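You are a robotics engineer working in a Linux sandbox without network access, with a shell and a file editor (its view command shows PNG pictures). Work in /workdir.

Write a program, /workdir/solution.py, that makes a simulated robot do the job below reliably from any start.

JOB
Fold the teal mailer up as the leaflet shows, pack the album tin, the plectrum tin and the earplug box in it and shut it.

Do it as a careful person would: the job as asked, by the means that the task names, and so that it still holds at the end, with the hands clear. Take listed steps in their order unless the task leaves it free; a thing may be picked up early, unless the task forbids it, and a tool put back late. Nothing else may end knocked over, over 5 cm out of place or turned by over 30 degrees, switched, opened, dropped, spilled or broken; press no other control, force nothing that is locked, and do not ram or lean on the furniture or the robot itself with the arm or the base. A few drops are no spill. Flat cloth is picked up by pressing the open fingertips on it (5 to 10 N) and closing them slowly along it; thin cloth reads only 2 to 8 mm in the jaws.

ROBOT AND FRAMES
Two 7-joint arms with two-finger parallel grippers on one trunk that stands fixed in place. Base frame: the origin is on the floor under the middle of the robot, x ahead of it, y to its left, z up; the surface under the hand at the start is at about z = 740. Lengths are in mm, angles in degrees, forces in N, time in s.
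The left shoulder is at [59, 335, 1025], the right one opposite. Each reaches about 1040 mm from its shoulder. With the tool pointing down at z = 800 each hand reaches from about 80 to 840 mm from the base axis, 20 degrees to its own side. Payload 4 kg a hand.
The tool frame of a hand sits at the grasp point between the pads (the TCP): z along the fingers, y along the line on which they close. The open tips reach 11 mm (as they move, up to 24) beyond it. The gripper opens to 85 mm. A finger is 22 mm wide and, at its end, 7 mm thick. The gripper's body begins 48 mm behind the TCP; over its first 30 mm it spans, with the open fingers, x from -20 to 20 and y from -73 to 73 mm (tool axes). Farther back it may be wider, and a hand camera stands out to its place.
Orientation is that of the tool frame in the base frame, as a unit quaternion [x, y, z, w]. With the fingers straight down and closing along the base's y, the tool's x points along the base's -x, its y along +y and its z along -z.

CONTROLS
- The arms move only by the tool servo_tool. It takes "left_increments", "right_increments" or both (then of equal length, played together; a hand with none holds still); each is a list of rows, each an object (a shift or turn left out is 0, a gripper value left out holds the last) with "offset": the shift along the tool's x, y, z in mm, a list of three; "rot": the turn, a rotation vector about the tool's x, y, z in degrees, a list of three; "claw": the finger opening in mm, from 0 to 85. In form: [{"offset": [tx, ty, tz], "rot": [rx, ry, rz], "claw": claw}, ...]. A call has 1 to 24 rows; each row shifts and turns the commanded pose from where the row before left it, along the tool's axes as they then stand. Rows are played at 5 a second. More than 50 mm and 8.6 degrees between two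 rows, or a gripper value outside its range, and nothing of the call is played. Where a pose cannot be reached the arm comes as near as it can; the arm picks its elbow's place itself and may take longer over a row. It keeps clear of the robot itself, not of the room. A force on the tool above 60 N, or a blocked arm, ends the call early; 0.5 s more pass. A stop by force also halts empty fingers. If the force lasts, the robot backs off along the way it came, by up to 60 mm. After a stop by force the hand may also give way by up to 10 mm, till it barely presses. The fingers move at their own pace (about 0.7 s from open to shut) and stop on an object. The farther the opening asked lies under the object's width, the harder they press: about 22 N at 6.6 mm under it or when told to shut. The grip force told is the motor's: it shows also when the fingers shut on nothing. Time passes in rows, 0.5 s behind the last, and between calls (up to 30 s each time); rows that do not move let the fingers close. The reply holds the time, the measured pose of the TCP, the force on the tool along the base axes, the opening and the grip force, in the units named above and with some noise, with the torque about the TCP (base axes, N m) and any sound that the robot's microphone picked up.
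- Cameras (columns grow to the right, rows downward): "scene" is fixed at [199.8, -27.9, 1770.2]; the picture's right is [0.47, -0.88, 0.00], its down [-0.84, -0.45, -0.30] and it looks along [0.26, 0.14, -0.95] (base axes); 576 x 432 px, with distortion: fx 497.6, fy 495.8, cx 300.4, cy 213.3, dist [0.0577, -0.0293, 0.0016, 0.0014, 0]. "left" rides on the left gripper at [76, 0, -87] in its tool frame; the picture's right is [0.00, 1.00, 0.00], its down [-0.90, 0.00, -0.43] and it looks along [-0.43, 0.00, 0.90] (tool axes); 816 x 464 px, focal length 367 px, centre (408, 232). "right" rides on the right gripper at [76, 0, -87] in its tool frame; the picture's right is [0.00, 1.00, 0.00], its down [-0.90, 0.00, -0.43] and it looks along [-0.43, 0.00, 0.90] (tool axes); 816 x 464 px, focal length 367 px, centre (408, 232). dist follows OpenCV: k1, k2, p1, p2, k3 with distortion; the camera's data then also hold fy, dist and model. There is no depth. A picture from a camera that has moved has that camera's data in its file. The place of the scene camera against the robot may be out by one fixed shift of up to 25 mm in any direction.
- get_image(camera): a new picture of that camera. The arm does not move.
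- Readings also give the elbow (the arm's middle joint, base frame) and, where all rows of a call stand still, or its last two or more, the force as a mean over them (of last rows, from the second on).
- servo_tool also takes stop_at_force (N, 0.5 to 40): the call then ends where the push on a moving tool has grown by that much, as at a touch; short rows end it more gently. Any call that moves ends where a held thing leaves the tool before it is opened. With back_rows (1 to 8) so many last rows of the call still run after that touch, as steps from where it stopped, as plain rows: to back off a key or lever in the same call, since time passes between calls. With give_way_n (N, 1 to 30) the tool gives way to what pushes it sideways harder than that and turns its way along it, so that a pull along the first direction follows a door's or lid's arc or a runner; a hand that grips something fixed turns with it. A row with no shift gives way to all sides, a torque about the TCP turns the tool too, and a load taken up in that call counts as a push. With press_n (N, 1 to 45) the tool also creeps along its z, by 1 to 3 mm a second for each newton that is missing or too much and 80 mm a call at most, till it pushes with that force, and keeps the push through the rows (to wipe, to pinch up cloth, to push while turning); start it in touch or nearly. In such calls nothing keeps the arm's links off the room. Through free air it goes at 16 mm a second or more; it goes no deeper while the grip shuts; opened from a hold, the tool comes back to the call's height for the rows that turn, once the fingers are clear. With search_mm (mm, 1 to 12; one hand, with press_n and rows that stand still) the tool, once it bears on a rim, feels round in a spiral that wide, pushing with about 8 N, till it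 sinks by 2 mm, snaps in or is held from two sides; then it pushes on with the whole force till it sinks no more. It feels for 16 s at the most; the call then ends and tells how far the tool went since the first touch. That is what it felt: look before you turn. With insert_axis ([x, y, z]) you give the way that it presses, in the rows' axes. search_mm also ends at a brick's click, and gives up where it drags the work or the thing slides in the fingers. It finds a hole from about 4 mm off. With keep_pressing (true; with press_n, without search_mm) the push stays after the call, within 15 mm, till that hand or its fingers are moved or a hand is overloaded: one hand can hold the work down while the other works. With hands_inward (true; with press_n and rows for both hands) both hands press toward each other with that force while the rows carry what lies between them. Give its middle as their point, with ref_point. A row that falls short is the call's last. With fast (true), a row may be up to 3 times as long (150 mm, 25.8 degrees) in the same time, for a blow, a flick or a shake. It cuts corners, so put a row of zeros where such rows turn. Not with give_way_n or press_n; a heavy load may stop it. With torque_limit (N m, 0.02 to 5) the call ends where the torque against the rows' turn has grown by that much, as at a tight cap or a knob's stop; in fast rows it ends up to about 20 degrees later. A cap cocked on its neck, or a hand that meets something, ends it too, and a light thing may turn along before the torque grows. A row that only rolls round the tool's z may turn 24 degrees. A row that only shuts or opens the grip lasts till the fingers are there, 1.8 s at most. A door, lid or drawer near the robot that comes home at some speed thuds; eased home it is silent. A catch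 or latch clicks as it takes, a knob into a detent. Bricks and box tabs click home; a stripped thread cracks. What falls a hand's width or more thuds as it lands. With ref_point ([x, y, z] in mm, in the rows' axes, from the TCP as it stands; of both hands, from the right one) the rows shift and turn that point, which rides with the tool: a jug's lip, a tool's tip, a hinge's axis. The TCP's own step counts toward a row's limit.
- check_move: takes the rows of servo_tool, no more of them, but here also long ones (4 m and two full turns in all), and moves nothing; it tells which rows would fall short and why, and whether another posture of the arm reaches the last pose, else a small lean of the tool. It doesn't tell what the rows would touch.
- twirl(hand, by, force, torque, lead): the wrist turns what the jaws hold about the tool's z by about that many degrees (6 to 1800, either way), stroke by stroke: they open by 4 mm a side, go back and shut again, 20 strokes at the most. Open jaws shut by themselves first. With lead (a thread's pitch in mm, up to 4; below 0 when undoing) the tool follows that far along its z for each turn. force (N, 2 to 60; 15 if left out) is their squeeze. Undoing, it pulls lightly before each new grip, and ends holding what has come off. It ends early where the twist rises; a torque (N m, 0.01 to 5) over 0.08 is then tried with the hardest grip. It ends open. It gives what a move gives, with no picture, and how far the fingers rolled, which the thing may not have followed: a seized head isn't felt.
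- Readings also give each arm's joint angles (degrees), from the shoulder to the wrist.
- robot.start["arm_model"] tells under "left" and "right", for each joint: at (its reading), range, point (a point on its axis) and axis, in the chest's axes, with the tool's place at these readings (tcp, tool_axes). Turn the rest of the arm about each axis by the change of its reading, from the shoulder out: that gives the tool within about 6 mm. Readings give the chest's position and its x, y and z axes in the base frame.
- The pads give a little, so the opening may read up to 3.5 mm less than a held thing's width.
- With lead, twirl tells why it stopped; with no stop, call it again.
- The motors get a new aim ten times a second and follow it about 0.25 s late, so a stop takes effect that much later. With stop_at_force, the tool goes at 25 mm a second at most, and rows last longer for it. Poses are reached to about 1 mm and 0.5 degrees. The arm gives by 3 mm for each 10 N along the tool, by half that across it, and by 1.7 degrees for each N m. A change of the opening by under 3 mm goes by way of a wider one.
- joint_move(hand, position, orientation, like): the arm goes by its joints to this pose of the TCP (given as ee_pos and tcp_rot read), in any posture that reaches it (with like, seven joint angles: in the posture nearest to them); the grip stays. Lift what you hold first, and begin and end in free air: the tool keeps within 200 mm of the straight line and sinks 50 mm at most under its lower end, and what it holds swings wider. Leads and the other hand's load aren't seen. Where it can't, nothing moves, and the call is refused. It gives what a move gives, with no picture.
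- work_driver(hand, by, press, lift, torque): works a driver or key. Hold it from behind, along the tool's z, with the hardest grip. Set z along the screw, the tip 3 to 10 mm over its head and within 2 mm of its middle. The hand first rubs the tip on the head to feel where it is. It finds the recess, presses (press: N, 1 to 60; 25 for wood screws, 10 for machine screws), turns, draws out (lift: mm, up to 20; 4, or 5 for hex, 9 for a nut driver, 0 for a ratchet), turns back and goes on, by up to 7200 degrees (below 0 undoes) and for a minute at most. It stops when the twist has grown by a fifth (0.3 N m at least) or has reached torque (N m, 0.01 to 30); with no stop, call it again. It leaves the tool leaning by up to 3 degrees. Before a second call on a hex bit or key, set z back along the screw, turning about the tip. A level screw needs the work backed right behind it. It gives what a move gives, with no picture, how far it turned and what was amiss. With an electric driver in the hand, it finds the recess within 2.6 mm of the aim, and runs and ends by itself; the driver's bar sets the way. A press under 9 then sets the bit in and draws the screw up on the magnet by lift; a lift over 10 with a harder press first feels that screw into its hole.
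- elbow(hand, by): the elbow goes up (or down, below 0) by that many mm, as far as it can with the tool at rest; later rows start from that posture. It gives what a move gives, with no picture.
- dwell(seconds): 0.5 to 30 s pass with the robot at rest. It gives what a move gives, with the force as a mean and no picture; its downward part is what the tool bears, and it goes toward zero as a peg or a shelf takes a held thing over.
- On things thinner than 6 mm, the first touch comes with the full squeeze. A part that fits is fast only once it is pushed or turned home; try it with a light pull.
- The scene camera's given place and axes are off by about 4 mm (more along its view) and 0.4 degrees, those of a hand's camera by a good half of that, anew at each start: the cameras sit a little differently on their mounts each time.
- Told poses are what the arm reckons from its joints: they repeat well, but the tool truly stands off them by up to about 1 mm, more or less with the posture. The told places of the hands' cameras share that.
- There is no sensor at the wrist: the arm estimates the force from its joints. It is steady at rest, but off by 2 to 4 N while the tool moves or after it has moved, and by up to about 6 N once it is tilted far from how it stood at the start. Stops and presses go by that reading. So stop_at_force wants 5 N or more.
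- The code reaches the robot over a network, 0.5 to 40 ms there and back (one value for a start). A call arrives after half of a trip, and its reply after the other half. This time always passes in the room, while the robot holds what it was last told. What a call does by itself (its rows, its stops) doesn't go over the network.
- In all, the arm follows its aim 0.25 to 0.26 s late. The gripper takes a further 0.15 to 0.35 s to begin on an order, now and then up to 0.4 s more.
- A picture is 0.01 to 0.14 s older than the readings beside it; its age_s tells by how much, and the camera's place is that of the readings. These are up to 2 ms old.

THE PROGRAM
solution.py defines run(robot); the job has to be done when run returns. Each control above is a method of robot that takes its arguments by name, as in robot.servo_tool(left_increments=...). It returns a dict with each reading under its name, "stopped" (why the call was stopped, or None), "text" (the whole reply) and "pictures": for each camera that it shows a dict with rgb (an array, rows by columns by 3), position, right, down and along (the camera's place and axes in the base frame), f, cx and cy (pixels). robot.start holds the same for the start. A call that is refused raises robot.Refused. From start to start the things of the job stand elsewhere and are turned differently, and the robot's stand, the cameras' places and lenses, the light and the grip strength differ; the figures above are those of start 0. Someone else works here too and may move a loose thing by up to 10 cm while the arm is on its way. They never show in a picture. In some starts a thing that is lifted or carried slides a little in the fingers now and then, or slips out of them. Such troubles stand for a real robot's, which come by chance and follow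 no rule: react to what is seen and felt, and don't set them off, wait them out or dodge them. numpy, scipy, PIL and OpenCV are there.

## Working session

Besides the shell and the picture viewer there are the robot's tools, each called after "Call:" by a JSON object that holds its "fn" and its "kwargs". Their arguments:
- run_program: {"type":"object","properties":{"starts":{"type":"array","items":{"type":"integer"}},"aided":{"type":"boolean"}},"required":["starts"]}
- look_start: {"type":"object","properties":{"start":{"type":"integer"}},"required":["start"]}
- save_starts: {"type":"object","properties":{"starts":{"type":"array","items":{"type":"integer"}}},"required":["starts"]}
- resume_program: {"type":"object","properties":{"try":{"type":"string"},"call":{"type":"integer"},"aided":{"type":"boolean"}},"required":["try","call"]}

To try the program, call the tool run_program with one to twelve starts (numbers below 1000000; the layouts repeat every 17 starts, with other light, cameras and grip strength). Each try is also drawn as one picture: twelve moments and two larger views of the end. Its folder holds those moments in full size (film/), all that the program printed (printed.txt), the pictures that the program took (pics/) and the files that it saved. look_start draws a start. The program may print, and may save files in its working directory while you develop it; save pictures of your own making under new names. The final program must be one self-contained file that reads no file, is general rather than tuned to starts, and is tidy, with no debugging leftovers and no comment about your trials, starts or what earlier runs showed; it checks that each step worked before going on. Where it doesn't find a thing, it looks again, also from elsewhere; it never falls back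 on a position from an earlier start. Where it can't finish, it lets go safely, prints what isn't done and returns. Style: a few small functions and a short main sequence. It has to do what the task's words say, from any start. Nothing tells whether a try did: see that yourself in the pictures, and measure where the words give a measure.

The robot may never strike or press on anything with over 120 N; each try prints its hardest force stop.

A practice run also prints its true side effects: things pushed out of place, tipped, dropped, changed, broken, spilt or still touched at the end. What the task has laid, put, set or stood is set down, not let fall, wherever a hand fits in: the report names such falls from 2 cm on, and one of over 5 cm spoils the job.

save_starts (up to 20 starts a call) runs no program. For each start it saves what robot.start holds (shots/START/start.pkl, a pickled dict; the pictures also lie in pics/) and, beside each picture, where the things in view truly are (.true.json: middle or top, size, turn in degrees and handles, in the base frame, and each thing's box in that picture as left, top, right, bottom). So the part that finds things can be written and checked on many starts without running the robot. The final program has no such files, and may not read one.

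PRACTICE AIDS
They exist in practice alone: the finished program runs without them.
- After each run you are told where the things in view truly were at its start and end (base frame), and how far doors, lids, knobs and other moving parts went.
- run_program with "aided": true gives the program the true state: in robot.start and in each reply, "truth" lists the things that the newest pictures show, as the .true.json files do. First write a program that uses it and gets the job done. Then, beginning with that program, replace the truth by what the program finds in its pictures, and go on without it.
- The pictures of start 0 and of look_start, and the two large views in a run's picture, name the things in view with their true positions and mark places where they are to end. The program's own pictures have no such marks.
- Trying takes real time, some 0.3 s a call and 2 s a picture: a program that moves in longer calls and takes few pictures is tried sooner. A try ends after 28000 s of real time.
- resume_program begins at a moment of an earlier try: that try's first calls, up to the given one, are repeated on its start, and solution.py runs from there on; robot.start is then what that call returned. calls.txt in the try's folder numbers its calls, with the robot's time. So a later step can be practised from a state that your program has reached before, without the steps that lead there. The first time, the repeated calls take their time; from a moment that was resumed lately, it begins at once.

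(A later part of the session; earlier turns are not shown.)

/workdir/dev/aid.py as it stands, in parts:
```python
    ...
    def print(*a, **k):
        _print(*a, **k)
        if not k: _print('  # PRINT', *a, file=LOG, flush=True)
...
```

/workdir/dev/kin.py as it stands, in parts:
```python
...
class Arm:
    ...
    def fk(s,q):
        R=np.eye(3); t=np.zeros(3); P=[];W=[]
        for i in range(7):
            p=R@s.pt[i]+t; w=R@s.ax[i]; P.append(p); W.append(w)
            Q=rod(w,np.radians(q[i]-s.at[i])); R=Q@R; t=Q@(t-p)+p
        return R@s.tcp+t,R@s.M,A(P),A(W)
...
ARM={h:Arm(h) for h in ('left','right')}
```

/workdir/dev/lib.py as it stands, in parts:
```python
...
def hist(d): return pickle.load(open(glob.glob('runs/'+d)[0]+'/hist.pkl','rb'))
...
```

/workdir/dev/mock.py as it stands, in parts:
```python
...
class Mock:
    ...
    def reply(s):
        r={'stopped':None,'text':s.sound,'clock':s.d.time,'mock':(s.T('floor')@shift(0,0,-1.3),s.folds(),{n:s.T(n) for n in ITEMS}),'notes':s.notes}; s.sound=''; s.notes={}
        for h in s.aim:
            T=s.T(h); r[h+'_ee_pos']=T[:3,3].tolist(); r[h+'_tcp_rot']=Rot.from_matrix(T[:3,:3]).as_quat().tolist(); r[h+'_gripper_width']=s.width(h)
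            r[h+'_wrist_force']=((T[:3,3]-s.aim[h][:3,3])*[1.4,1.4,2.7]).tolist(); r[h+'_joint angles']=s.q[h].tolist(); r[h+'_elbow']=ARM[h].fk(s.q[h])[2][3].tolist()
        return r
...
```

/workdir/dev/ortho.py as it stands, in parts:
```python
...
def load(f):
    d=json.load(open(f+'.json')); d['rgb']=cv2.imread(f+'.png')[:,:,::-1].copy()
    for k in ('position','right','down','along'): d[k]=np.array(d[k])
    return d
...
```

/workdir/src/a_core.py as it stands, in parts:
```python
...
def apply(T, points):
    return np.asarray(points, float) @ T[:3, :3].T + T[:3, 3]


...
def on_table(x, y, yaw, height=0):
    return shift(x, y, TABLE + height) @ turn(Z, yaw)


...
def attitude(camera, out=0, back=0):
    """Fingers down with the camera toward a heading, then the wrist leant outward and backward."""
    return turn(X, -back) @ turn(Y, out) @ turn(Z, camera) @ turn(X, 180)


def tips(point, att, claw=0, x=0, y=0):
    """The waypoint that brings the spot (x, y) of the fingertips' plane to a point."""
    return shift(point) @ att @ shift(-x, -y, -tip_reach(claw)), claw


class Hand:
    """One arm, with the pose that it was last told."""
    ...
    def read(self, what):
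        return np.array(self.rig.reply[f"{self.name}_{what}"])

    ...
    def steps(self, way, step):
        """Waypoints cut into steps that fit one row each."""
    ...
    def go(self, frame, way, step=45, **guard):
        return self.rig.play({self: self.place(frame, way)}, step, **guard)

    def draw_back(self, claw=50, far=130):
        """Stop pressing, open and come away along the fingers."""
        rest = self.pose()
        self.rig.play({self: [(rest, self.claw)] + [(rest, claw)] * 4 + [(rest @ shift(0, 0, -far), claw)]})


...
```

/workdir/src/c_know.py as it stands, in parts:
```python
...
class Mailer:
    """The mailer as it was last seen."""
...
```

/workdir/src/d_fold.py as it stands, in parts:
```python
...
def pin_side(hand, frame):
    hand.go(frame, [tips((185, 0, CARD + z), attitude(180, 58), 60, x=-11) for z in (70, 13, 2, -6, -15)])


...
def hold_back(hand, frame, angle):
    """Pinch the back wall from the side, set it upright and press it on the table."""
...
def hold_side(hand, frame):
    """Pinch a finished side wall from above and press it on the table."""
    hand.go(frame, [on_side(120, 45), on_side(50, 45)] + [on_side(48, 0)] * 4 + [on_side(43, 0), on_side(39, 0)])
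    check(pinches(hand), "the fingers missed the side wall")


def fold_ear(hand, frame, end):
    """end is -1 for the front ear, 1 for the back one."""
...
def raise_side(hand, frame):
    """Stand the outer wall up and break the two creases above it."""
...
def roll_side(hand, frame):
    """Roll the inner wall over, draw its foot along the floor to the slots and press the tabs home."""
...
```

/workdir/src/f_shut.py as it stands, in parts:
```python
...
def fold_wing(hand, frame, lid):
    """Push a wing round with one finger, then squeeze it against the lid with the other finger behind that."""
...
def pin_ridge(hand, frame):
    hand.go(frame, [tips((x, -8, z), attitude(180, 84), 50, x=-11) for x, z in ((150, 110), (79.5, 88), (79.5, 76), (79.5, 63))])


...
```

```bash
cd /workdir && cat dev/mock.py dev/kin.py dev/aid.py
```

```text
"""Rough offline stand-in, built from my own measurements, for clearance checks."""
import sys; sys.path.insert(0,'/workdir/dev')
import numpy as np, mujoco, cv2, copy
from scipy.spatial.transform import Rotation as Rot
from scipy.spatial import ConvexHull
from kin import ARM
exec(open('/workdir/src/a_core.py').read())
def v(*a): return ' '.join('%.6f'%(x/1000) for x in np.hstack(a))
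def bar(n,p,q,hx,hy,extra=''):
    p,q=np.array(p,float),np.array(q,float); d=q-p; a=np.arctan2(-d[0],d[1])
    return f'<geom name="{n}" class="h" pos="{v(0,(p+q)/2)}" size="{v(hx,hy,np.linalg.norm(d)/2+3)}" euler="{a} 0 0"/>'
def hand_xml(h):
    s=f'<body name="{h}" gravcomp="1"><freejoint name="{h}"/><inertial pos="0 0 0" mass="2" diaginertia=".02 .02 .02"/>'
    B=lambda n,p,z,e='': f'<geom name="{h[0]}.{n}" class="h" pos="{v(p)}" size="{v(z)}" {e}/>'
    s+=B('palm',(0,0,-74),(15,26,26))+B('palm2',(0,0,-85),(18,42,14))+B('cyl',(0,0,-135),(38.5,35),'type="cylinder"')+B('wrist',(0,0,-260),(44,90),'type="cylinder"')
    s+=B('backbox',(-44,0,-101),(12,16,21))+B('camera',(82,0,-100),(14,14,14),'euler="0 -.445 0"')+B('bracket',(55,0,-115),(20,5,4),'euler="0 -.445 0"')+B('white',(58,0,-151),(24,46,14))
    eq=''
    for k,e in (('a',''),('b','euler="0 0 3.14159265"')):
        n=h[0]+'.'; J=lambda j: f'<joint name="{h}{k}{j}" axis="1 0 0" armature=".003" damping=".05"/><inertial pos="0 0 0" mass=".02" diaginertia="1e-5 1e-5 1e-5"/>'
        s+=f'<body {e}><body pos="{v(0,13.2,-77.5)}" gravcomp="1">{J(1)}{bar(n+"link"+k,(0,0),(37,44),19.5,5.5)}<body pos="{v(0,37,44)}" gravcomp="1">{J(2)}'
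        s+=B('pad'+k,(0,-4.45,25.45),(11,3.25,18.75),'rgba=".6 .6 .6 1"')+B('finger'+k,(0,2,19),(8,3.3,19))+bar(n+'foll'+k,(0,3),(18,-6.5),13.5,6.5)+'</body></body>'
        s+=f'<body pos="{v(0,30.6,-83.5)}" gravcomp="1">{J(3)}{bar(n+"drv"+k,(0,0),(31.5,-4),9,7)}{bar(n+"knuckle"+k,(31.5,-4),(37,44),14,6)}</body></body>'
        eq+=f'<joint joint1="{h}{k}2" joint2="{h}{k}1" polycoef="0 -1 0 0 0"/><joint joint1="{h}{k}3" joint2="{h}{k}1"/>'
    eq+=f'<joint joint1="{h}a1" joint2="{h}b1"/>'
    return s+'</body>',eq
LEN={'front':160,'back':160,'lid':144,'flap':134,'ear':65,'wing':95,'wall':108,'top':102,'inner':102}
ITEMS={'album tin':(82,50),'plectrum tin':(60,36),'earplug box':(66,42)}
def build(limit):
    meshes=''
    def body(n):
        nonlocal meshes
        par,pt,ax,out=PANELS[n]; o=np.array(pt,float); po=np.array(PANELS[par][1]) if par else o
        P=np.array(out)-o
        if n.endswith('top'): P=P*[.8,1]+[np.sign(pt[0])*.7,0]
        meshes+=f'<mesh name="{n}" vertex="{v(*[(x,y,z) for x,y in P for z in (-1.3,1.3)])}"/>'
        s=f'<body name="{n}" pos="{v(o-po,0)}">'+(f'<joint name="{n}" axis="{v(ax*1000)}" range="-1.6 {np.radians(limit)}" armature="2e-5" damping=".002" frictionloss=".003"/>' if par else '<freejoint name="floor"/>')
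        s+=f'<geom name="{n}" '+('type="box" size=".0833 .054 .0013"' if n=='floor' else f'type="mesh" mesh="{n}"')+f' density="190" rgba=".2 .6 .6 1"/>'
        if n.endswith('inner'): s+=''.join(f'<geom name="tab{n[0]}{y}" type="box" pos="{v(np.sign(pt[0])*69.3,y,0)}" size="{v(3,9,1.3)}" mass="0" rgba="1 1 1 1"/>' for y in (-28,28))
        return s+''.join(body(c) for c in PANELS if PANELS[c][0]==n)+'</body>'
    b=body('floor'); hl,el=hand_xml('left'); hr,er=hand_xml('right')
    it=''.join(f'<body name="{n}"><freejoint name="{n}"/><geom name="{n}" type="box" size="{v(a/2,c/2,8)}" mass=".04" rgba=".8 .3 .2 1"/></body>' for n,(a,c) in ITEMS.items())
    return mujoco.MjModel.from_xml_string(f'''<mujoco><compiler angle="radian"/><option timestep=".001" integrator="implicitfast" cone="elliptic" impratio="20"/>
<default><geom friction=".42" solref=".003 1" solimp=".97 .995 .0005"/><equality solref=".003 1" solimp=".99 .999 .001"/><default class="h"><geom type="box" friction=".7" rgba=".3 .3 .3 1" mass="0"/></default></default><asset>{meshes}</asset>
<worldbody><geom name="table" type="plane" pos="0 0 .74" size="2 2 1"/>{b}{hl}{hr}{it}</worldbody><equality>{el}{er}</equality></mujoco>''')
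class Refused(Exception): pass
class Mock:
    Refused=Refused
    def __init__(s,x,y,yaw,folds={},items=((450,380,0),(600,380,0),(650,-330,0)),limit=170):
        s.m=m=build(limit); s.d=d=mujoco.MjData(m)
            n=m.geom(g).name
            m.geom_contype[g],m.geom_conaffinity[g]=(2,1) if n[:2]=='l.' else (4,1) if n[:2]=='r.' else (0,6) if n[:4] in ('tabl','tabr') and n!='table' else (1,1)
        def put(n,T): d.joint(n).qpos[:]=np.r_[T[:3,3]/1000,Rot.from_matrix(T[:3,:3]).as_quat(scalar_first=True)]
        s.put=put; put('floor',on_table(x,y,yaw)@shift(0,0,1.3))
        for n,p in zip(ITEMS,items): put(n,on_table(*p[:3])@shift(0,0,8+(p[3] if len(p)>3 else 0)))
        s.names=[n for n in PANELS if n!='floor']; s.qa=np.array([m.joint(n).qposadr[0] for n in s.names]); s.ji=np.array([m.joint(n).id for n in s.names])
        s.k=np.array([LEN[n.split()[-1]] for n in s.names])*.001
        s.rest=np.array([folds.get(n,0.) for n in s.names],float); d.qpos[s.qa]=np.radians(s.rest); s.peak=abs(s.rest)*2
        s.locked={'left':False,'right':False}
        for h in s.locked:
            if folds.get(h+' inner',0)==90:
                s.locked[h]=True
                for k in ('wall','top','inner'): s.rest[s.names.index(h+' '+k)]=51
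        s.aim={};s.claw={};s.w={};s.q={}
        for h,g in (('left',1),('right',-1)):
            s.aim[h]=shift(480,g*250,1030)@attitude(180); put(h,s.aim[h]); s.claw[h]=s.w[h]=85.; s.q[h]=np.array([-10,25,-38,82,15,78,150.])
        mujoco.mj_forward(m,d); s.film=[]; s.notes={}; s.n=0; s.sound=''; s.run({h:(s.aim[h],85) for h in s.aim},.3); s.start=s.reply(); s.verbose=True
    def T(s,n):
        T=shift(s.d.body(n).xpos*1000); T[:3,:3]=s.d.body(n).xmat.reshape(3,3); return T
    def width(s,h):
        a=s.d.joint(h+'a1').qpos[0]; return 2*(13.2+37*np.cos(a)-44*np.sin(a)-7.7)
    def run(s,goals,dur):
        m,d=s.m,s.d; n=max(1,int(round(dur/.01))); a0=dict(s.aim)
        rv={h:Rot.from_matrix(a0[h][:3,:3].T@g[0][:3,:3]).as_rotvec(degrees=True) for h,g in goals.items()}
        for h,g in goals.items(): s.claw[h]=g[1]
        for i in range(n):
            for h in s.aim:
                if h in goals: s.aim[h]=shift((goals[h][0][:3,3]-a0[h][:3,3])*(i+1)/n)@a0[h]@turn(rv[h],(i+1)/n)
                j=m.joint(h); qa,da=j.qposadr[0],j.dofadr[0]
                R=np.zeros(9); mujoco.mju_quat2Mat(R,d.qpos[qa+3:qa+7]); R=R.reshape(3,3)
                K=np.array([1400,1400,2700]); d.qfrc_applied[da:da+3]=K*(s.aim[h][:3,3]/1000-d.qpos[qa:qa+3])
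                d.qfrc_applied[da+3:da+6]=35*cv2.Rodrigues(R.T@s.aim[h][:3,:3])[0].ravel(); m.dof_damping[da:da+6]=np.r_[K,35,35,35]*.08
                s.w[h]+=np.clip((s.claw[h] if s.claw[h]>0 else -7)-s.w[h],-1.3,1.3); ja=m.joint(h+'a1').dofadr[0]
                d.qfrc_applied[ja]=np.clip((s.width(h)-max(s.w[h],-.3 if s.width(h)<.5 else -7))*3.3,-22,22)*.11; m.dof_damping[ja]=1.
            th=np.degrees(d.qpos[s.qa]); s.peak=np.maximum(s.peak,abs(th))
            up=.65*(th-11.6); s.rest=np.where((up>s.rest)&(th>s.rest+11.6),np.maximum(s.rest+(up-s.rest)*.01/3,up-.2*abs(up)),s.rest)
            dn=np.where(th<-11.6,.65*(th+11.6),(th+11.6)*1.3); s.rest=np.where((dn<s.rest)&(th<s.rest-11.6),s.rest+(dn-s.rest)*.01/.5,s.rest)
            m.qpos_spring[s.qa]=np.radians(s.rest); m.jnt_stiffness[s.ji]=s.k*4.5*11.6/(7.5+.35*np.maximum(s.peak,11.6))*(1+s.peak/500)
            for h,g in (('left',-1),('right',1)):
                b=m.body(h+' inner').id; F=s.T('floor'); p=apply(np.linalg.inv(F)@s.T(h+' inner'),(g*69,0,0))
                if not s.locked[h] and abs(g*p[0]-76.4)<1.2 and p[2]<6: s.locked[h]=True; s.sound+='click '
                if s.locked[h]:
                    for k in ('wall','top','inner'):
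                        i_=s.names.index(h+' '+k); m.qpos_spring[s.qa[i_]]=np.pi/2; m.jnt_stiffness[s.ji[i_]]=6
            mujoco.mj_step(m,d,10)
            if i%4==0:
                f=np.zeros(6)
                for c in range(d.ncon):
                    a,b=m.geom(d.contact.geom[c,0]).name,m.geom(d.contact.geom[c,1]).name
                    if '.' in b: a,b=b,a
                    if '.' in a:
                        mujoco.mj_contactForce(m,d,c,f); k=a+'>'+b; s.notes[k]=max(s.notes.get(k,0),f[0])
        for h in goals:
            s.q[h],e,er=ARM[h].ik(s.aim[h][:3,3],s.aim[h][:3,:3],s.q[h],it=12,null=3)
            if e>1.5 or er>1: s.notes['!IK '+h]=max(e,er,s.notes.get('!IK '+h,0))
            lim=np.minimum(s.q[h]-ARM[h].rng[:,0],ARM[h].rng[:,1]-s.q[h])
            if lim.min()<8: s.notes['!lim %s j%d'%(h,lim.argmin()+1)]=s.q[h][lim.argmin()]
        L=[g for g in range(m.ngeom) if m.geom_contype[g]==2]; R=[g for g in range(m.ngeom) if m.geom_contype[g]==4]
        dd,a,b=min((mujoco.mj_geomDistance(m,d,a,b,.04,None),a,b) for a in L for b in R)
        if dd<.03: k='!near '+m.geom(a).name+' '+m.geom(b).name; s.notes[k]=min(s.notes.get(k,99),dd*1000)
        s.film.append((s.n,d.time,d.qpos.copy()))
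    def folds(s): return dict(zip(s.names,np.degrees(s.d.qpos[s.qa])))
    def reply(s):
        r={'stopped':None,'text':s.sound,'clock':s.d.time,'mock':(s.T('floor')@shift(0,0,-1.3),s.folds(),{n:s.T(n) for n in ITEMS}),'notes':s.notes}; s.sound=''; s.notes={}
        for h in s.aim:
            T=s.T(h); r[h+'_ee_pos']=T[:3,3].tolist(); r[h+'_tcp_rot']=Rot.from_matrix(T[:3,:3]).as_quat().tolist(); r[h+'_gripper_width']=s.width(h)
            r[h+'_wrist_force']=((T[:3,3]-s.aim[h][:3,3])*[1.4,1.4,2.7]).tolist(); r[h+'_joint angles']=s.q[h].tolist(); r[h+'_elbow']=ARM[h].fk(s.q[h])[2][3].tolist()
        return r
    def servo_tool(s,left_increments=None,right_increments=None,**kw):
        s.n+=1; rows={h:r for h,r in (('left',left_increments),('right',right_increments)) if r}
        for i in range(len(list(rows.values())[0])):
            s.run({h:(s.aim[h]@shift(r[i]['offset'])@turn(r[i]['rot'],1),r[i]['claw']) for h,r in rows.items()},.2)
        s.run({},.5); return s.reply()
    def dwell(s,seconds): s.n+=1; s.run({},seconds); return s.reply()
    def get_image(s,camera): s.n+=1; return s.reply()
    def joint_move(s,hand,position,orientation,like=None):
        s.n+=1; T=shift(position); T[:3,:3]=Rot.from_quat(orientation).as_matrix(); s.aim[hand]=T; s.put(hand,T)
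        s.q[hand]=ARM[hand].ik(T[:3,3],T[:3,:3],like or s.q[hand])[0]; s.run({},.2); return s.reply()
    def draw(s,qpos,views,size=420,scale=1.1,centre=(0,0,90)):
        m=s.m; d=mujoco.MjData(m); d.qpos[:]=qpos; mujoco.mj_kinematics(m,d); out=[]
        F=shift(d.body('floor').xpos*1000); F[:3,:3]=d.body('floor').xmat.reshape(3,3); F=on_table(*F[:2,3],heading(F))
        for az,el in views:
            V=np.linalg.inv(F@shift(centre)@turn(Z,az)@turn(X,-90-el)); im=np.full((size,size,3),235,np.uint8); zb=np.full((size,size),1e9); U,W=np.meshgrid(np.arange(size),np.arange(size))
            for g in range(1,m.ngeom):
                z=m.geom_size[g]
                if m.geom_type[g]==7: i=m.geom_dataid[g]; P=m.mesh_vert[m.mesh_vertadr[i]:m.mesh_vertadr[i]+m.mesh_vertnum[i]]
                elif m.geom_type[g]==5: P=np.array([(z[0]*np.cos(a),z[0]*np.sin(a),k*z[1]) for a in np.arange(12)*np.pi/6 for k in (-1,1)])
                else: P=np.array([(a,b,c) for a in (-1,1) for b in (-1,1) for c in (-1,1)])*z
                P=apply(V,(P@d.geom_xmat[g].reshape(3,3).T+d.geom_xpos[g])*1000)*scale+size/2; H=ConvexHull(P)
                for e in np.unique(H.equations.round(3),axis=0):
                    if e[2]>-.02: continue
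                    pts=cv2.convexHull(P[abs(P@e[:3]+e[3])<.6][:,:2].round().astype(np.int32)); mk=np.zeros((size,size),np.uint8)
                    if pts is None: continue
                    cv2.fillConvexPoly(mk,pts,1); cv2.polylines(mk,[pts],True,2); dep=-(e[0]*U+e[1]*W+e[3])/e[2]; ok=(mk>0)&(dep<zb)
                    col=m.geom_rgba[g,2::-1]*255*(.6+.6*abs(e[:3]@[.3,.5,.8])); zb[ok]=dep[ok]; im[ok]=np.clip(col,0,255); im[ok&(mk==2)]=col*.4
            if el==0: cv2.line(im,(0,int(size/2+centre[2]*scale)),(size,int(size/2+centre[2]*scale)),(0,0,0))
            out.append(im)
        return out
    def sheet(s,times,views=((0,0),(90,0)),path='/tmp/a.png',**kw):
        cols=[]
        for t in times:
            n,tt,q=min(s.film,key=lambda f:abs(f[1]-t)); im=np.vstack(s.draw(q,views,**kw)); cv2.putText(im,'%d %.1fs'%(n,tt),(4,16),0,.55,(0,0,200),1); cols.append(im)
        cv2.imwrite(path,np.hstack(cols))
import numpy as np, pickle
from scipy.spatial.transform import Rotation as Rot
A=np.array
AM=pickle.load(open('/workdir/shots/13/start.pkl','rb'))['arm_model']
CH=A([0,0,1024.8])
def rod(a,t):
    K=A([[0,-a[2],a[1]],[a[2],0,-a[0]],[-a[1],a[0],0]]); return np.eye(3)+np.sin(t)*K+(1-np.cos(t))*K@K
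class Arm:
    def __init__(s,h):
        m=AM[h]; s.at=A(m['at']); s.rng=A(m['range']); s.pt=A(m['point'])+CH; s.ax=A(m['axis']); s.ax/=np.linalg.norm(s.ax,axis=1)[:,None]
        s.tcp=A(m['tcp'])+CH; s.M=Rot.from_matrix(A(m['tool_axes']).T).as_matrix()
    def fk(s,q):
        R=np.eye(3); t=np.zeros(3); P=[];W=[]
        for i in range(7):
            p=R@s.pt[i]+t; w=R@s.ax[i]; P.append(p); W.append(w)
            Q=rod(w,np.radians(q[i]-s.at[i])); R=Q@R; t=Q@(t-p)+p
        return R@s.tcp+t,R@s.M,A(P),A(W)
    def ik(s,p,M,q,it=40,null=0.0):
        q=A(q,float)
        for _ in range(it):
            p0,M0,P,W=s.fk(q); e=np.r_[(p-p0)/300,Rot.from_matrix(M@M0.T).as_rotvec()]
            if np.linalg.norm(e)<1e-4 and not null: break
            J=np.vstack([np.cross(W,p0-P).T/300,W.T]); e=e*min(1,.3/max(1e-9,np.linalg.norm(e)))
            for k in range(3):
                Ji=J.T@np.linalg.inv(J@J.T+1e-3*np.eye(6)); d=np.degrees(Ji@e)
                if null:
                    u=(q-s.rng.mean(1))/(s.rng[:,1]-s.rng[:,0])*2; d=d-(np.eye(7)-Ji@J)@(u**5)*null*(_<it-6)
                bad=((q+d<s.rng[:,0])&(q<=s.rng[:,0]+1e-6))|((q+d>s.rng[:,1])&(q>=s.rng[:,1]-1e-6))
                if not bad.any(): break
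                J[:,bad]=0
            q=np.clip(q+d,s.rng[:,0],s.rng[:,1])
        p0,M0,P,W=s.fk(q)
        return q,np.linalg.norm(p-p0),np.degrees(np.linalg.norm(Rot.from_matrix(M@M0.T).as_rotvec()))
ARM={h:Arm(h) for h in ('left','right')}

# ================= practice only: logging and true state
import pickle, sys
LOG = sys.stdout if 'MOCK' in globals() else open('log.txt', 'w')
def log(*a):
    print(*[' '.join('%.1f' % v for v in x).join('[]') if isinstance(x, np.ndarray) else '%.1f' % x if isinstance(x, float) else x for x in a], file=LOG, flush=True)
TRUE_NAMES = {'front wall': 'front', 'back wall': 'back', 'lid': 'lid', 'tuck flap': 'flap'}
for _s in ('left', 'right'):
    TRUE_NAMES.update({f'{_s} {a}': f'{_s} {b}' for a, b in {'front ear': 'front ear', 'back ear': 'back ear', 'lid wing': 'wing', 'outer wall': 'wall', 'wall top': 'top', 'inner wall': 'inner'}.items()})
SHORT = {n: n if ' ' not in n else n[0].upper() + {'front ear': 'fe', 'back ear': 'be'}.get(n.split(' ', 1)[1], n.split()[1]) for n in PANELS}
def true_state(reply):
    if 'mock' in reply:
        T, folds, items = reply['mock']
        return on_table(*T[:2, 3], heading(T)), folds, items, np.degrees(np.arccos(min(1, T[2, 2])))
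    things = {t['name']: t for t in reply.get('truth') or []}
    if 'teal mailer' not in things: return None, {TRUE_NAMES[n[12:]]: t['now'] for n, t in things.items() if n[12:] in TRUE_NAMES}, {}, 0
    parts = {TRUE_NAMES[n[12:]]: t for n, t in things.items() if n[12:] in TRUE_NAMES}
    folds = {n: t['now'] for n, t in parts.items()}
    m = things['teal mailer']; a = [0j]; b = [complex(*m['centre'][:2])]; poses = panel_poses(np.eye(4), folds)
    for n, t in parts.items():
        p = PANELS[n][0]
        while p in folds: p = PANELS[p][0]
        if p != 'floor': continue
        y = {'front ear': -90.2, 'back ear': 90.2, 'wing': 175.9}.get(n.split(' ', 1)[-1], PANELS[n][1][1])
        a.append(complex(*apply(poses[n], (PANELS[n][1][0], y, 1.3))[:2])); b.append(complex(*t['pivot'][:2]))
    a, b = np.array(a), np.array(b); q = np.sum((b - b.mean()) * np.conj(a - a.mean())) + 3300 * np.exp(1j * np.radians(m['yaw'])); q /= abs(q); o = b.mean() - q * a.mean()
    items = {n: shift(t['centre']) @ turn(Z, t['yaw']) @ turn(X, t['tilt']) for n, t in things.items() if n in ('album tin', 'plectrum tin', 'earplug box')}
    return on_table(o.real, o.imag, np.degrees(np.angle(q))), folds, items, m['tilt']
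_call = Rig.call
HIST = []; SEEN = {}; TRUE = {'F': None, 'folds': {}, 'items': {}}; DEV = {}
def logged(self, control, **kw):
    r = _call(self, control, **kw); F, folds, items, tilt = true_state(r)
    TRUE['folds'].update(folds); TRUE['items'].update(items); TRUE['F'] = F if F is not None else TRUE['F']
    box, table = DEV.get('box'), DEV.get('table')
    if HIST and box is not None: HIST[-1].update(state={k: float(v) for k, v in box.state.items()}, table=pickle.dumps({k: v for k, v in vars(table).items() if k != 'box'}))
    HIST.append({'n': CALL0 + len(HIST) + 1, 'control': control, 'reply': {k: v for k, v in r.items() if k not in ('pictures', 'arm_model')}, 'aim': {h.name: (h.aim.tolist(), float(h.claw)) for h in self.hands}, 'camera': kw.get('camera'),
                 'where': [f.f_code.co_name for f in iter_frames() if f.f_code.co_name not in ('logged', 'chaos_play', 'play', 'go', 'wait', '<genexpr>', '<listcomp>', 'iter_frames', 'view', 'views', 'look_logged')][:3]})
    out = [HIST[-1]['n'], '%.0fs' % r['clock'], HIST[-1]['where'][0]]
    G = F if F is not None else box.frame if box is not None else np.eye(4)
    for h in self.hands:
        if h.name + '_increments' in kw and out[2] not in ('look', 'search'):
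            w = float(h.read('gripper_width'))
            out += [h.name[0].upper(), apply(np.linalg.inv(G) @ h.pose(), (0, 0, tip_reach(w))), 'e', G[:3, :3].T @ (h.pose() - h.aim)[:3, 3], 'w', w]
            if 'mock' not in r: out += ['F', G[:3, :3].T @ h.read('wrist_force')]
    if F is not None:
        now = np.array([*F[:2, 3], heading(F), tilt])
        if np.abs(now - SEEN.get('pose', 0)).max() > 1.2: out += ['BOX', now]; SEEN['pose'] = now
    for n, a in folds.items():
        if abs(a - SEEN.get(n, 0)) > 1.5: out.append('%s=%.0f' % (SHORT[n], a)); SEEN[n] = a
    for n, T in items.items():
        if n not in SEEN or distance(T, SEEN[n]) > 4: out += [n[:3], T[:3, 3] - TABLE * Z]; SEEN[n] = T
    out += ['!' + l[:170] for l in r['text'].split('\n') if l and not l.startswith(('left_', 'right_', 'chest', 'clock', 'taken')) and 'joints allow' not in l and 'mean' not in l]
    out += ['{%s %.0f}' % kv for kv in r.get('notes', {}).items() if kv[0][0] == '!' or ('pad' not in kv[0] and 'finger' not in kv[0] and kv[1] > .05)]
    if len(out) > 3: log(*out)
    return r
def iter_frames():
    f = sys._getframe()
    while f: yield f; f = f.f_back
Rig.call = logged
def truth_now():
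    return {**TRUE['folds'], **(place_of(TRUE['F']) if TRUE['F'] is not None else {})}
_look, _fit_edges, _match_item, _table_init, _measure = Mailer.look, fit_edges, match_item, Table.__init__, Table.measure
METS = []
def fit_edges(*a):
    s, met = _fit_edges(*a); METS.append('%.2f' % met); return s, met
def look_logged(self, hand=None, *outcomes):
    METS.clear(); expect = outcomes[0] if outcomes else {}
    try: _look(self, hand, *outcomes)
    finally:
        HIST[-1]['look'] = outcomes, 2
        t = truth_now(); err = {k: wrap(self[k] - t[k]) for k in t}
        log('  # met', max(METS, default=0), 'place', np.array([self[k] for k in PLACE]), *['%s:%.0f' % (SHORT[k], self[k]) for k in dict.fromkeys([*dict(expect), 'front', 'back']) if k in FOLDS and abs(self[k]) > 3],
            *(['err', np.array([err.get(k, 99) for k in PLACE]), *['%s%+.1f' % (SHORT[k], e) for k, e in err.items() if k in FOLDS and abs(e) > (1 if k in ('front', 'back') else 7)]] if t else []))
Mailer.look = look_logged
def match_item(views, state, name, near, half, step, yaws):
    found = _match_item(views, state, name, near, half, step, yaws); score, pose = found[0]
    T = TRUE['items'].get(name); DEV.setdefault('m', []).append((score, step, pose, None if T is None else np.array([*(pose - T)[:2, 3], wrap(heading(pose) - heading(T), 180)])))
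    return found
def told(f):
    def g(*a):
        DEV['m'] = []; r = f(*a); m = DEV['m']; name = next(x for x in a if isinstance(x, str))
        if m: b = max((x for x in m if x[1] == m[-1][1]), key=lambda x: x[0]); log('  #', f.__name__, name, 'first %.2f best %.2f' % (m[0][0], b[0]), b[2][:2, 3], 'err', b[3], *([r[0, 3], heading(turn(X, 90) @ r)] if f.__name__ == 'seen_grip' else []))
        return r
    return g
spot_item, seen_grip, seen_inside = map(told, (spot_item, seen_grip, seen_inside))
def measure(self, views):
    _measure(self, views); log('  # table', float(self.front), float(self.right), [p[:2, 3].round().tolist() for p in self.places()], 'mounts', np.array([self.box[k] for k in MOUNTS]), METS)
Table.measure = measure
def table_init(self, box):
    _table_init(self, box); DEV.update(box=box, table=self)
    if RESUME:
        for h in box.rig.hands: h.aim, h.claw = np.array(RESUME['aim'][h.name][0]), RESUME['aim'][h.name][1]
        box.state.update(RESUME['state']); vars(self).update(pickle.loads(RESUME['table'])); self.packed = self.packed if isinstance(self.packed, dict) else dict.fromkeys(self.packed, True)
Table.__init__ = table_init
CALL0 = 0; RESUME = None
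_print = print
if 'MOCK' in globals():
    Rig.view = lambda *a: None
    def _look(self, hand=None, *outcomes):
        self.state.update(truth_now()); self.views([hand] if hand else self.rig.hands, self.state)
        if hand: self.views([hand], self.state, True)
        self.state.update(truth_now())
    Mailer.look = _look
    Mailer.find = lambda self, views: self.state.update(truth_now()) or self.views(self.rig.hands, self.state)
    def _measure(self, views):
        self.front, self.right = MOCK; self.clutter = np.vstack([np.mgrid[500:800:20, 170:600:20].reshape(2, -1).T, np.mgrid[120:380:20, 1020:1200:20].reshape(2, -1).T]) + MOCK
    def spot_item(views, state, name, *a): T = TRUE['items'][name]; return on_table(*T[:2, 3], heading(T), 16)
    def seen_grip(hand, state, name, grip): return grip
    def still_there(*a): return True
    def seen_inside(table, hand, name): table.box.rig.views({hand: table.box.frame @ shift(0, -20, 170) @ attitude(270, 8)}); table.box.look()
else:
    def print(*a, **k):
        _print(*a, **k)
        if not k: _print('  # PRINT', *a, file=LOG, flush=True)
_run = run
def run(robot):
    import traceback
    try: main(robot) if 'main' in globals() else _run(robot)
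    except Exception: log(traceback.format_exc()[-900:])
    if 'MOCK' not in globals(): pickle.dump(HIST, open('hist.pkl', 'wb'))
def dev_start(robot):
    rig = Rig(robot); box = Mailer(rig); return rig, box, Table(box)
```

```bash
cd /workdir && cat > dev/reach.py <<'E'
import sys,glob; sys.path.insert(0,'dev')
import numpy as np
from kin import ARM
exec(''.join(open(f).read() for f in sorted(glob.glob('src/*.py'))))
a=ARM['left']; p,M,P,W=a.fk([-74.1,119.9,-86.3,144.9,106.5,51.8,4.9])
def meet(P,W):
    A=sum(np.eye(3)-np.outer(w,w) for w in W); b=sum((np.eye(3)-np.outer(w,w))@p for p,w in zip(P,W)); return np.linalg.solve(A,b)
S=meet(P[:3],W[:3]); Wr=meet(P[4:],W[4:]); off=M.T@(Wr-p)
if __name__=='__main__': print(a.rng.tolist(),p.round(),S.round(),off.round(),np.linalg.norm(S-Wr))
class R:
    clicks=0
    def __init__(s):
        s.reply={f'{h}_{k}':v for h in('left','right') for k,v in(('ee_pos',[460,0,1050]),('tcp_rot',[0,1,0,0]),('gripper_width',5))}
        s.left,s.right=s.hands=Hand(s,'left'),Hand(s,'right'); s.left.other,s.right.other=s.right,s.left; s.rec=[]
    def wait(s,t): pass
    def play(s,ways,step=45,**g):
        for h,w in ways.items():
            if not s.rec: h.aim=w[0][0]
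            for T,c in h.steps(w,step): s.rec.append(np.linalg.norm(apply(T,off)-S*(1,-h.sign,1)))
            h.aim=w[-1][0]; s.reply[h.name+'_ee_pos']=h.aim[:3,3]; s.reply[h.name+'_tcp_rot']=Rotation.from_matrix(h.aim[:3,:3]).as_quat()
    def views(s,poses): s.play({h:[(T,85)] for h,T in poses.items()}); return []
def table(x,y,yaw):
    F=on_table(x,y,yaw); out={}
    def look(h,low): b=Mailer(h.rig); b.views([h],dict(x=x,y=y),low)
    for n,hs,f in (('pin_side','l',lambda h:pin_side(h,F)),('hold_back','l',lambda h:(hold_back(h,F,85),h.draw_back())),('hold_side','lr',lambda h:(hold_side(h,F),h.draw_back())),('fear','lr',lambda h:fold_ear(h,F,-1)),('bear','lr',lambda h:fold_ear(h,F,1)),
        ('upright','lr',lambda h:h.go(F,[tips((a,-b,45),attitude(180,76)) for a,b in((150,88),(66,88),(165,85))])),('raise','lr',lambda h:raise_side(h,F)),('roll','lr',lambda h:roll_side(h,F)),('look','lr',lambda h:look(h,0)),('low','lr',lambda h:look(h,1)),
        ('wing','lr',lambda h:fold_wing(h,F,-12)),('ridge','r',lambda h:pin_ridge(h,F))):
        for k in hs:
            r=R(); f(r.left if k=='l' else r.right); out[k+'.'+n]=min(r.rec)
    return out
if __name__=='__main__':
    for c in ((459,-18,-86),(461,-12,-87),(480,0,-90),(480,100,-90),(480,100,-95),(481,-60,-91),(450,0,-90),(430,0,-90),(430,100,-90),(400,0,-90)):
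        print(c,*['%s %.0f'%kv for kv in sorted(table(*c).items(),key=lambda kv:kv[1])[:7]],sep='  ')
E
python3 dev/reach.py; grep -h -E "raise_back|raise_front" runs/04[4-7]*/log.txt runs/058*/log.txt 2>/dev/null | head -0
python3 - <<'E'
import pickle,glob,numpy as np
for d in sorted(glob.glob('/workdir/runs/04[67]_*')+glob.glob('/workdir/runs/058_*')):
    H=pickle.load(open(d+'/hist.pkl','rb')); o=[]; seen=[]
    for h in H:
        w=h['where'][0]
        if w in('pin_side','fold_ear','crease_flap') and 'state' in h and (not seen or seen[-1]!=w): o.append('%s %.0f,%.0f,%.0f'%(w[:4],*[h['state'][k] for k in('x','y','yaw')]))
        if w in('pin_side','fold_ear','crease_flap','raise_front','roll_side'): seen.append(w)
    print(d[14:],*o,sep=' | ')
E
```

```text
[[-175.0, 175.0], [-126.0, 126.0], [-175.0, 175.0], [2.0, 145.0], [-175.0, 175.0], [-117.0, 117.0], [-175.0, 175.0]] [346. 165. 791.] [  54.  332. 1025.] [  -0.   -0. -309.] 239.67065826372016
(459, -18, -86)  l.fear 231  r.fear 296  l.upright 332  r.hold_side 361  l.roll 372  l.look 380  r.upright 388
(461, -12, -87)  l.fear 242  r.fear 289  l.upright 341  r.hold_side 366  l.roll 380  r.upright 382  l.look 383
(480, 0, -90)  r.fear 282  l.fear 282  r.upright 378  l.upright 378  r.hold_side 389  l.hold_side 390  r.look 400
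(480, 100, -90)  r.fear 266  l.fear 321  l.hold_side 334  r.look 360  r.upright 373  l.upright 405  l.roll 418
(480, 100, -95)  r.fear 227  l.hold_side 335  r.upright 338  l.fear 356  r.look 360  r.roll 384  r.ridge 400
(481, -60, -91)  l.fear 280  r.fear 295  r.hold_side 355  l.look 374  l.upright 380  r.upright 386  r.roll 412
(450, 0, -90)  r.fear 255  l.fear 256  r.upright 351  l.upright 351  r.hold_side 369  l.hold_side 369  l.roll 386
(430, 0, -90)  r.fear 238  l.fear 238  r.upright 334  l.upright 334  r.hold_side 355  l.hold_side 355  l.roll 366
(430, 100, -90)  r.fear 218  l.fear 282  l.hold_side 293  r.upright 329  r.look 348  l.upright 365  l.roll 368
(400, 0, -90)  r.fear 213  l.fear 213  r.upright 308  l.upright 308  r.hold_side 336  l.hold_side 336  l.roll 336
046_start100 | pin_ 478,2,-91 | pin_ 474,1,-92 | fold 478,1,-91 | fold 478,4,-91 | crea 479,7,-92
046_start101 | pin_ 522,3,-91 | pin_ 523,1,-91 | fold 535,1,-88 | fold 534,2,-87 | crea 536,2,-86
046_start102 | pin_ 478,6,-91 | pin_ 478,4,-91 | fold 489,4,-89 | fold 488,4,-89 | crea 491,2,-89
046_start103 | pin_ 476,5,-91 | pin_ 477,3,-91 | fold 488,1,-88 | fold 489,2,-88 | crea 493,2,-88
046_start104 | pin_ 477,5,-91 | pin_ 476,2,-92 | fold 484,4,-90 | fold 483,3,-90 | crea 485,3,-90
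046_start105 | pin_ 477,4,-91 | pin_ 474,3,-92 | fold 478,2,-91 | fold 478,3,-91 | crea 481,4,-91
046_start106 | pin_ 523,5,-91 | pin_ 523,3,-92 | fold 539,3,-88 | fold 540,7,-88 | crea 543,8,-88
046_start107 | pin_ 476,106,-91 | pin_ 475,102,-91 | fold 480,100,-89 | fold 478,99,-89 | crea 480,95,-89
046_start108 | pin_ 475,6,-91 | pin_ 475,4,-92 | fold 482,3,-89 | fold 481,4,-89 | crea 482,0,-88
046_start109
046_start27 | pin_ 476,6,-91 | pin_ 475,2,-91 | fold 485,-1,-89 | fold 484,3,-89 | crea 486,3,-89
046_start28 | pin_ 476,103,-91 | pin_ 474,102,-92 | fold 481,102,-90 | fold 482,102,-90 | crea 482,103,-89
047_start109 | pin_ 476,6,-91 | pin_ 477,5,-91 | fold 484,4,-90 | fold 483,3,-90 | crea 485,0,-90
047_start110 | pin_ 524,3,-91 | pin_ 522,2,-92 | fold 528,2,-90 | fold 529,5,-90 | crea 526,62,-90
047_start111 | pin_ 477,4,-91 | pin_ 473,3,-92 | fold 479,4,-91 | fold 477,6,-91 | crea 481,6,-91
047_start112 | pin_ 478,2,-91 | pin_ 474,1,-92 | fold 480,1,-90 | fold 481,0,-90 | crea 482,0,-90
047_start113 | pin_ 475,101,-91 | pin_ 474,99,-92 | fold 484,99,-89 | fold 485,98,-88 | crea 488,96,-88
047_start114 | pin_ 476,3,-91 | pin_ 475,3,-92 | fold 482,4,-90 | fold 482,1,-90 | crea 483,-0,-90
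047_start115 | pin_ 476,56,-91 | pin_ 474,55,-92 | fold 483,57,-90 | fold 482,54,-90 | crea 485,53,-90
047_start116 | pin_ 476,105,-91 | pin_ 476,102,-92 | fold 481,100,-90 | fold 481,101,-90 | crea 485,99,-90
047_start117 | pin_ 477,3,-91 | pin_ 475,1,-92 | fold 482,1,-89 | fold 483,-1,-89 | crea 486,-1,-89
047_start118 | pin_ 524,5,-91 | pin_ 524,3,-91 | fold 536,2,-88 | fold 537,6,-88 | crea 538,6,-87
047_start124 | pin_ 475,101,-91 | pin_ 472,101,-92 | fold 479,102,-90 | fold 480,105,-90 | crea 479,108,-89
047_start126 | pin_ 478,6,-91 | pin_ 477,4,-92 | fold 486,4,-90 | fold 486,6,-90 | crea 487,9,-90
058_start1002 | pin_ 524,0,-91 | pin_ 520,1,-93 | fold 529,2,-91 | fold 530,2,-90 | crea 531,1,-90
058_start1006 | pin_ 475,5,-91 | pin_ 475,3,-91 | fold 481,2,-90 | fold 479,-0,-89 | crea 481,-2,-89
058_start1008 | pin_ 477,102,-91 | pin_ 476,101,-91 | fold 484,102,-89 | fold 485,100,-89 | crea 487,99,-88
058_start1029 | pin_ 478,6,-91 | pin_ 475,5,-92 | fold 482,3,-91 | fold 484,5,-91 | crea 484,6,-91
058_start1040 | pin_ 477,7,-91 | pin_ 477,5,-91 | fold 483,3,-90 | fold 483,5,-89 | crea 485,5,-89
058_start1063 | pin_ 477,2,-91 | pin_ 473,2,-93 | fold 484,3,-90 | fold 485,2,-90 | crea 487,5,-90
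058_start1074 | pin_ 477,7,-91 | pin_ 477,4,-91 | fold 480,4,-90 | fold 478,5,-90 | crea 481,4,-90
058_start1121 | pin_ 523,3,-91 | pin_ 522,1,-92 | fold 535,4,-89 | fold 535,5,-89 | crea 539,5,-89
058_start1130 | pin_ 523,3,-91 | pin_ 522,1,-91 | fold 532,0,-89 | fold 532,4,-89 | crea 527,-59,-90
058_start1131 | pin_ 475,7,-91 | pin_ 475,4,-91 | fold 486,3,-88 | fold 483,3,-89 | crea 486,1,-89
058_start1146 | pin_ 477,6,-91 | pin_ 476,4,-92 | fold 481,2,-90 | fold 482,2,-90 | crea 483,3,-90
058_start218 | pin_ 478,99,-91 | pin_ 472,101,-93 | fold 477,102,-92 | fold 478,100,-92 | crea 480,100,-92
```

```bash
cd /workdir && python3 - <<'E'
import glob,json,numpy as np,cv2
fs=sorted(glob.glob('runs/059_start307/pics/*.png')); print([f.split('/')[-1][:-4] for f in fs[15:42]])
tiles=[]
for f in fs[19:43]:
    c=json.load(open(f[:-4]+'.json')); im=cv2.imread(f)
    xs,ys=np.meshgrid(np.arange(700,260,-2.),np.arange(260,-280,-2.),indexing='ij')
    P=np.stack([xs,ys,np.full_like(xs,742)],-1)-c['position']
    z=P@c['along']; u=c['cx']+c['f']*(P@c['right'])/z; v=c['cy']+c['f']*(P@c['down'])/z
    t=cv2.remap(im,u.astype('f4'),v.astype('f4'),1)
    cv2.rectangle(t,(int((260-83)/2),int((700-534)/2)),(int((260+83)/2),int((700-426)/2)),(0,0,255),1)
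    cv2.putText(t,f.split('/')[-1][:-4],(3,14),0,.5,(0,255,255),1); tiles.append(t)
cv2.imwrite('/tmp/o.png',np.vstack([np.hstack(tiles[i:i+6]) for i in range(0,24,6)]))
E
```

```text
['047_left', '048_right', '054_left', '055_right', '067_right', '070_right', '078_left', '080_left', '091_left', '092_right', '110_left', '111_right', '115_right', '117_right', '123_right', '125_right', '131_right', '133_right', '139_right', '141_right', '150_right', '153_right', '166_left', '167_right', '170_left', '172_left', '182_left']
```

View /tmp/o.png

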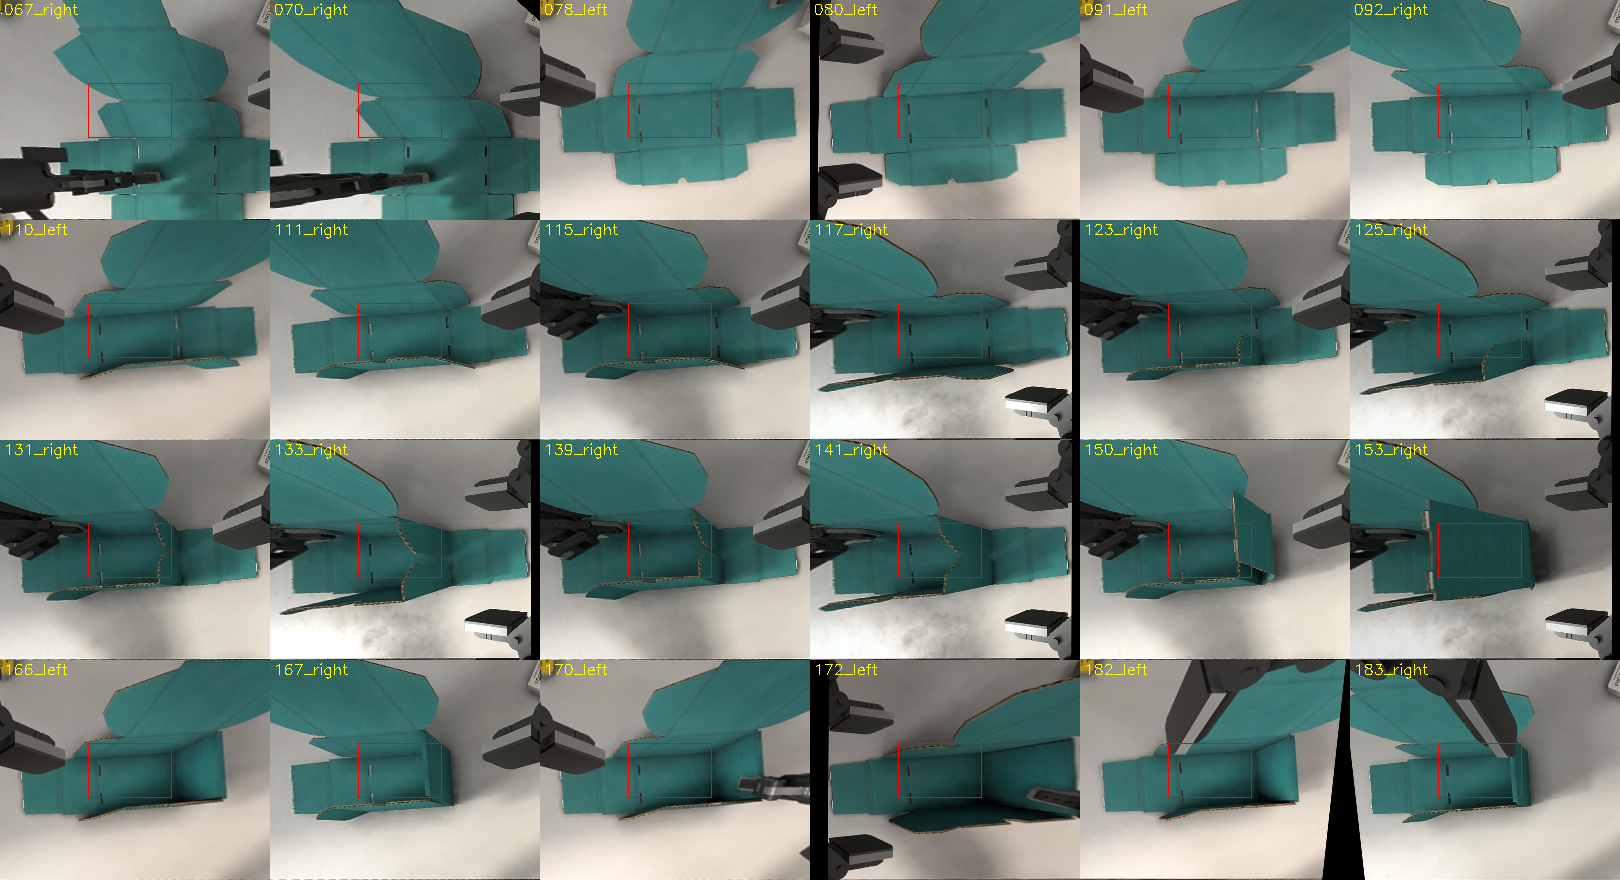

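```bash
cd /workdir && python3 - <<'E'
import pickle,glob,numpy as np
for d in sorted(glob.glob('/workdir/runs/047_*')+glob.glob('/workdir/runs/058_*')):
    H=pickle.load(open(d+'/hist.pkl','rb')); o=[]; last=None; on=False
    for h in H:
        w=h['where']
        on=on or 'hold_back' in w
        t={x['name']:x for x in h['reply'].get('truth') or []}
        if on and h['control']=='get_image' and 'teal mailer front wall' in t:
            a=t['teal mailer front wall']['now']
            if last is None or abs(a-last)>0.7: o.append('%s %.1f'%(prev[:6],a)); last=a
        if h['control']=='servo_tool' and w[0] not in('look','draw_back','lift_off'): prev=w[0]
    print(d[18:],*o,'end %.1f'%a,sep=' | ')
E
```

```text
start109 | hold_b 88.7 | fold_e 82.8 | set_up 89.3 | raise_ 87.0 | hold_s 86.0 | end 85.9
start110 | hold_b 86.4 | fold_e 81.5 | set_up 87.0 | raise_ 85.2 | set_up 91.1 | end 90.4
start111 | hold_b 87.5 | fold_e 80.5 | set_up 88.0 | raise_ 86.0 | set_up 91.1 | shut_l 89.8 | end 89.8
start112 | hold_b 87.3 | fold_e 81.2 | set_up 87.9 | raise_ 86.3 | set_up 91.1 | shut_l 89.2 | end 89.2
start113 | hold_b 86.9 | fold_e 81.3 | set_up 87.4 | raise_ 85.0 | set_up 91.1 | shut_l 89.2 | end 89.2
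start114 | hold_b 87.9 | fold_e 80.5 | set_up 88.5 | raise_ 86.5 | end 86.0
start115 | hold_b 87.5 | fold_e 81.5 | set_up 88.0 | raise_ 85.9 | set_up 91.1 | shut_l 89.2 | end 89.2
start116 | hold_b 87.9 | fold_e 82.0 | set_up 88.4 | raise_ 85.2 | hold_s 84.5 | set_up 91.1 | shut_l 89.6 | end 89.6
start117 | hold_b 88.5 | fold_e 82.2 | set_up 89.1 | raise_ 87.0 | hold_s 86.1 | end 86.0
start118 | hold_b 86.3 | fold_e 80.8 | set_up 86.8 | raise_ 84.1 | hold_s 83.3 | set_up 91.1 | raise_ 90.2 | shut_l 89.2 | end 89.2
start124 | hold_b 86.7 | fold_e 80.8 | set_up 87.2 | raise_ 85.8 | end 85.5
start126 | hold_b 87.2 | fold_e 80.1 | set_up 87.7 | raise_ 87.0 | end 86.4
start1002 | hold_b 86.6 | fold_e 81.3 | set_up 87.1 | raise_ 85.6 | set_up 91.1 | shut_l 89.2 | end 89.2
start1006 | hold_b 88.7 | fold_e 83.3 | set_up 89.3 | raise_ 85.9 | end 85.7
start1008 | hold_b 86.8 | fold_e 80.7 | set_up 87.3 | raise_ 85.8 | end 85.8
start1029 | hold_b 87.3 | fold_e 80.5 | set_up 87.8 | raise_ 85.6 | set_up 91.1 | shut_l 89.5 | end 89.5
start1040 | hold_b 88.7 | fold_e 83.8 | set_up 89.2 | raise_ 87.0 | hold_s 86.0 | end 86.0
start1063 | hold_b 86.4 | fold_e 80.1 | set_up 86.9 | raise_ 85.6 | set_up 91.1 | shut_l 89.3 | end 89.3
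start1074 | hold_b 87.4 | fold_e 81.1 | set_up 88.0 | raise_ 85.5 | set_up 91.1 | shut_l 89.2 | end 89.2
start1121 | hold_b 85.9 | fold_e 81.1 | set_up 86.3 | raise_ 84.5 | set_up 91.1 | shut_l 89.2 | end 89.2
start1130 | hold_b 86.6 | fold_e 79.8 | set_up 87.2 | raise_ 85.3 | set_up 91.1 | shut_l 89.8 | end 89.8
start1131 | hold_b 86.9 | fold_e 81.4 | set_up 87.5 | raise_ 84.9 | hold_s 84.0 | set_up 91.1 | shut_l 90.2 | end 90.2
start1146 | hold_b 88.6 | fold_e 82.7 | set_up 89.3 | raise_ 86.3 | end 85.7
start218 | hold_b 87.9 | fold_e 80.9 | set_up 88.4 | raise_ 86.8 | hold_s 86.1 | end 86.0
```

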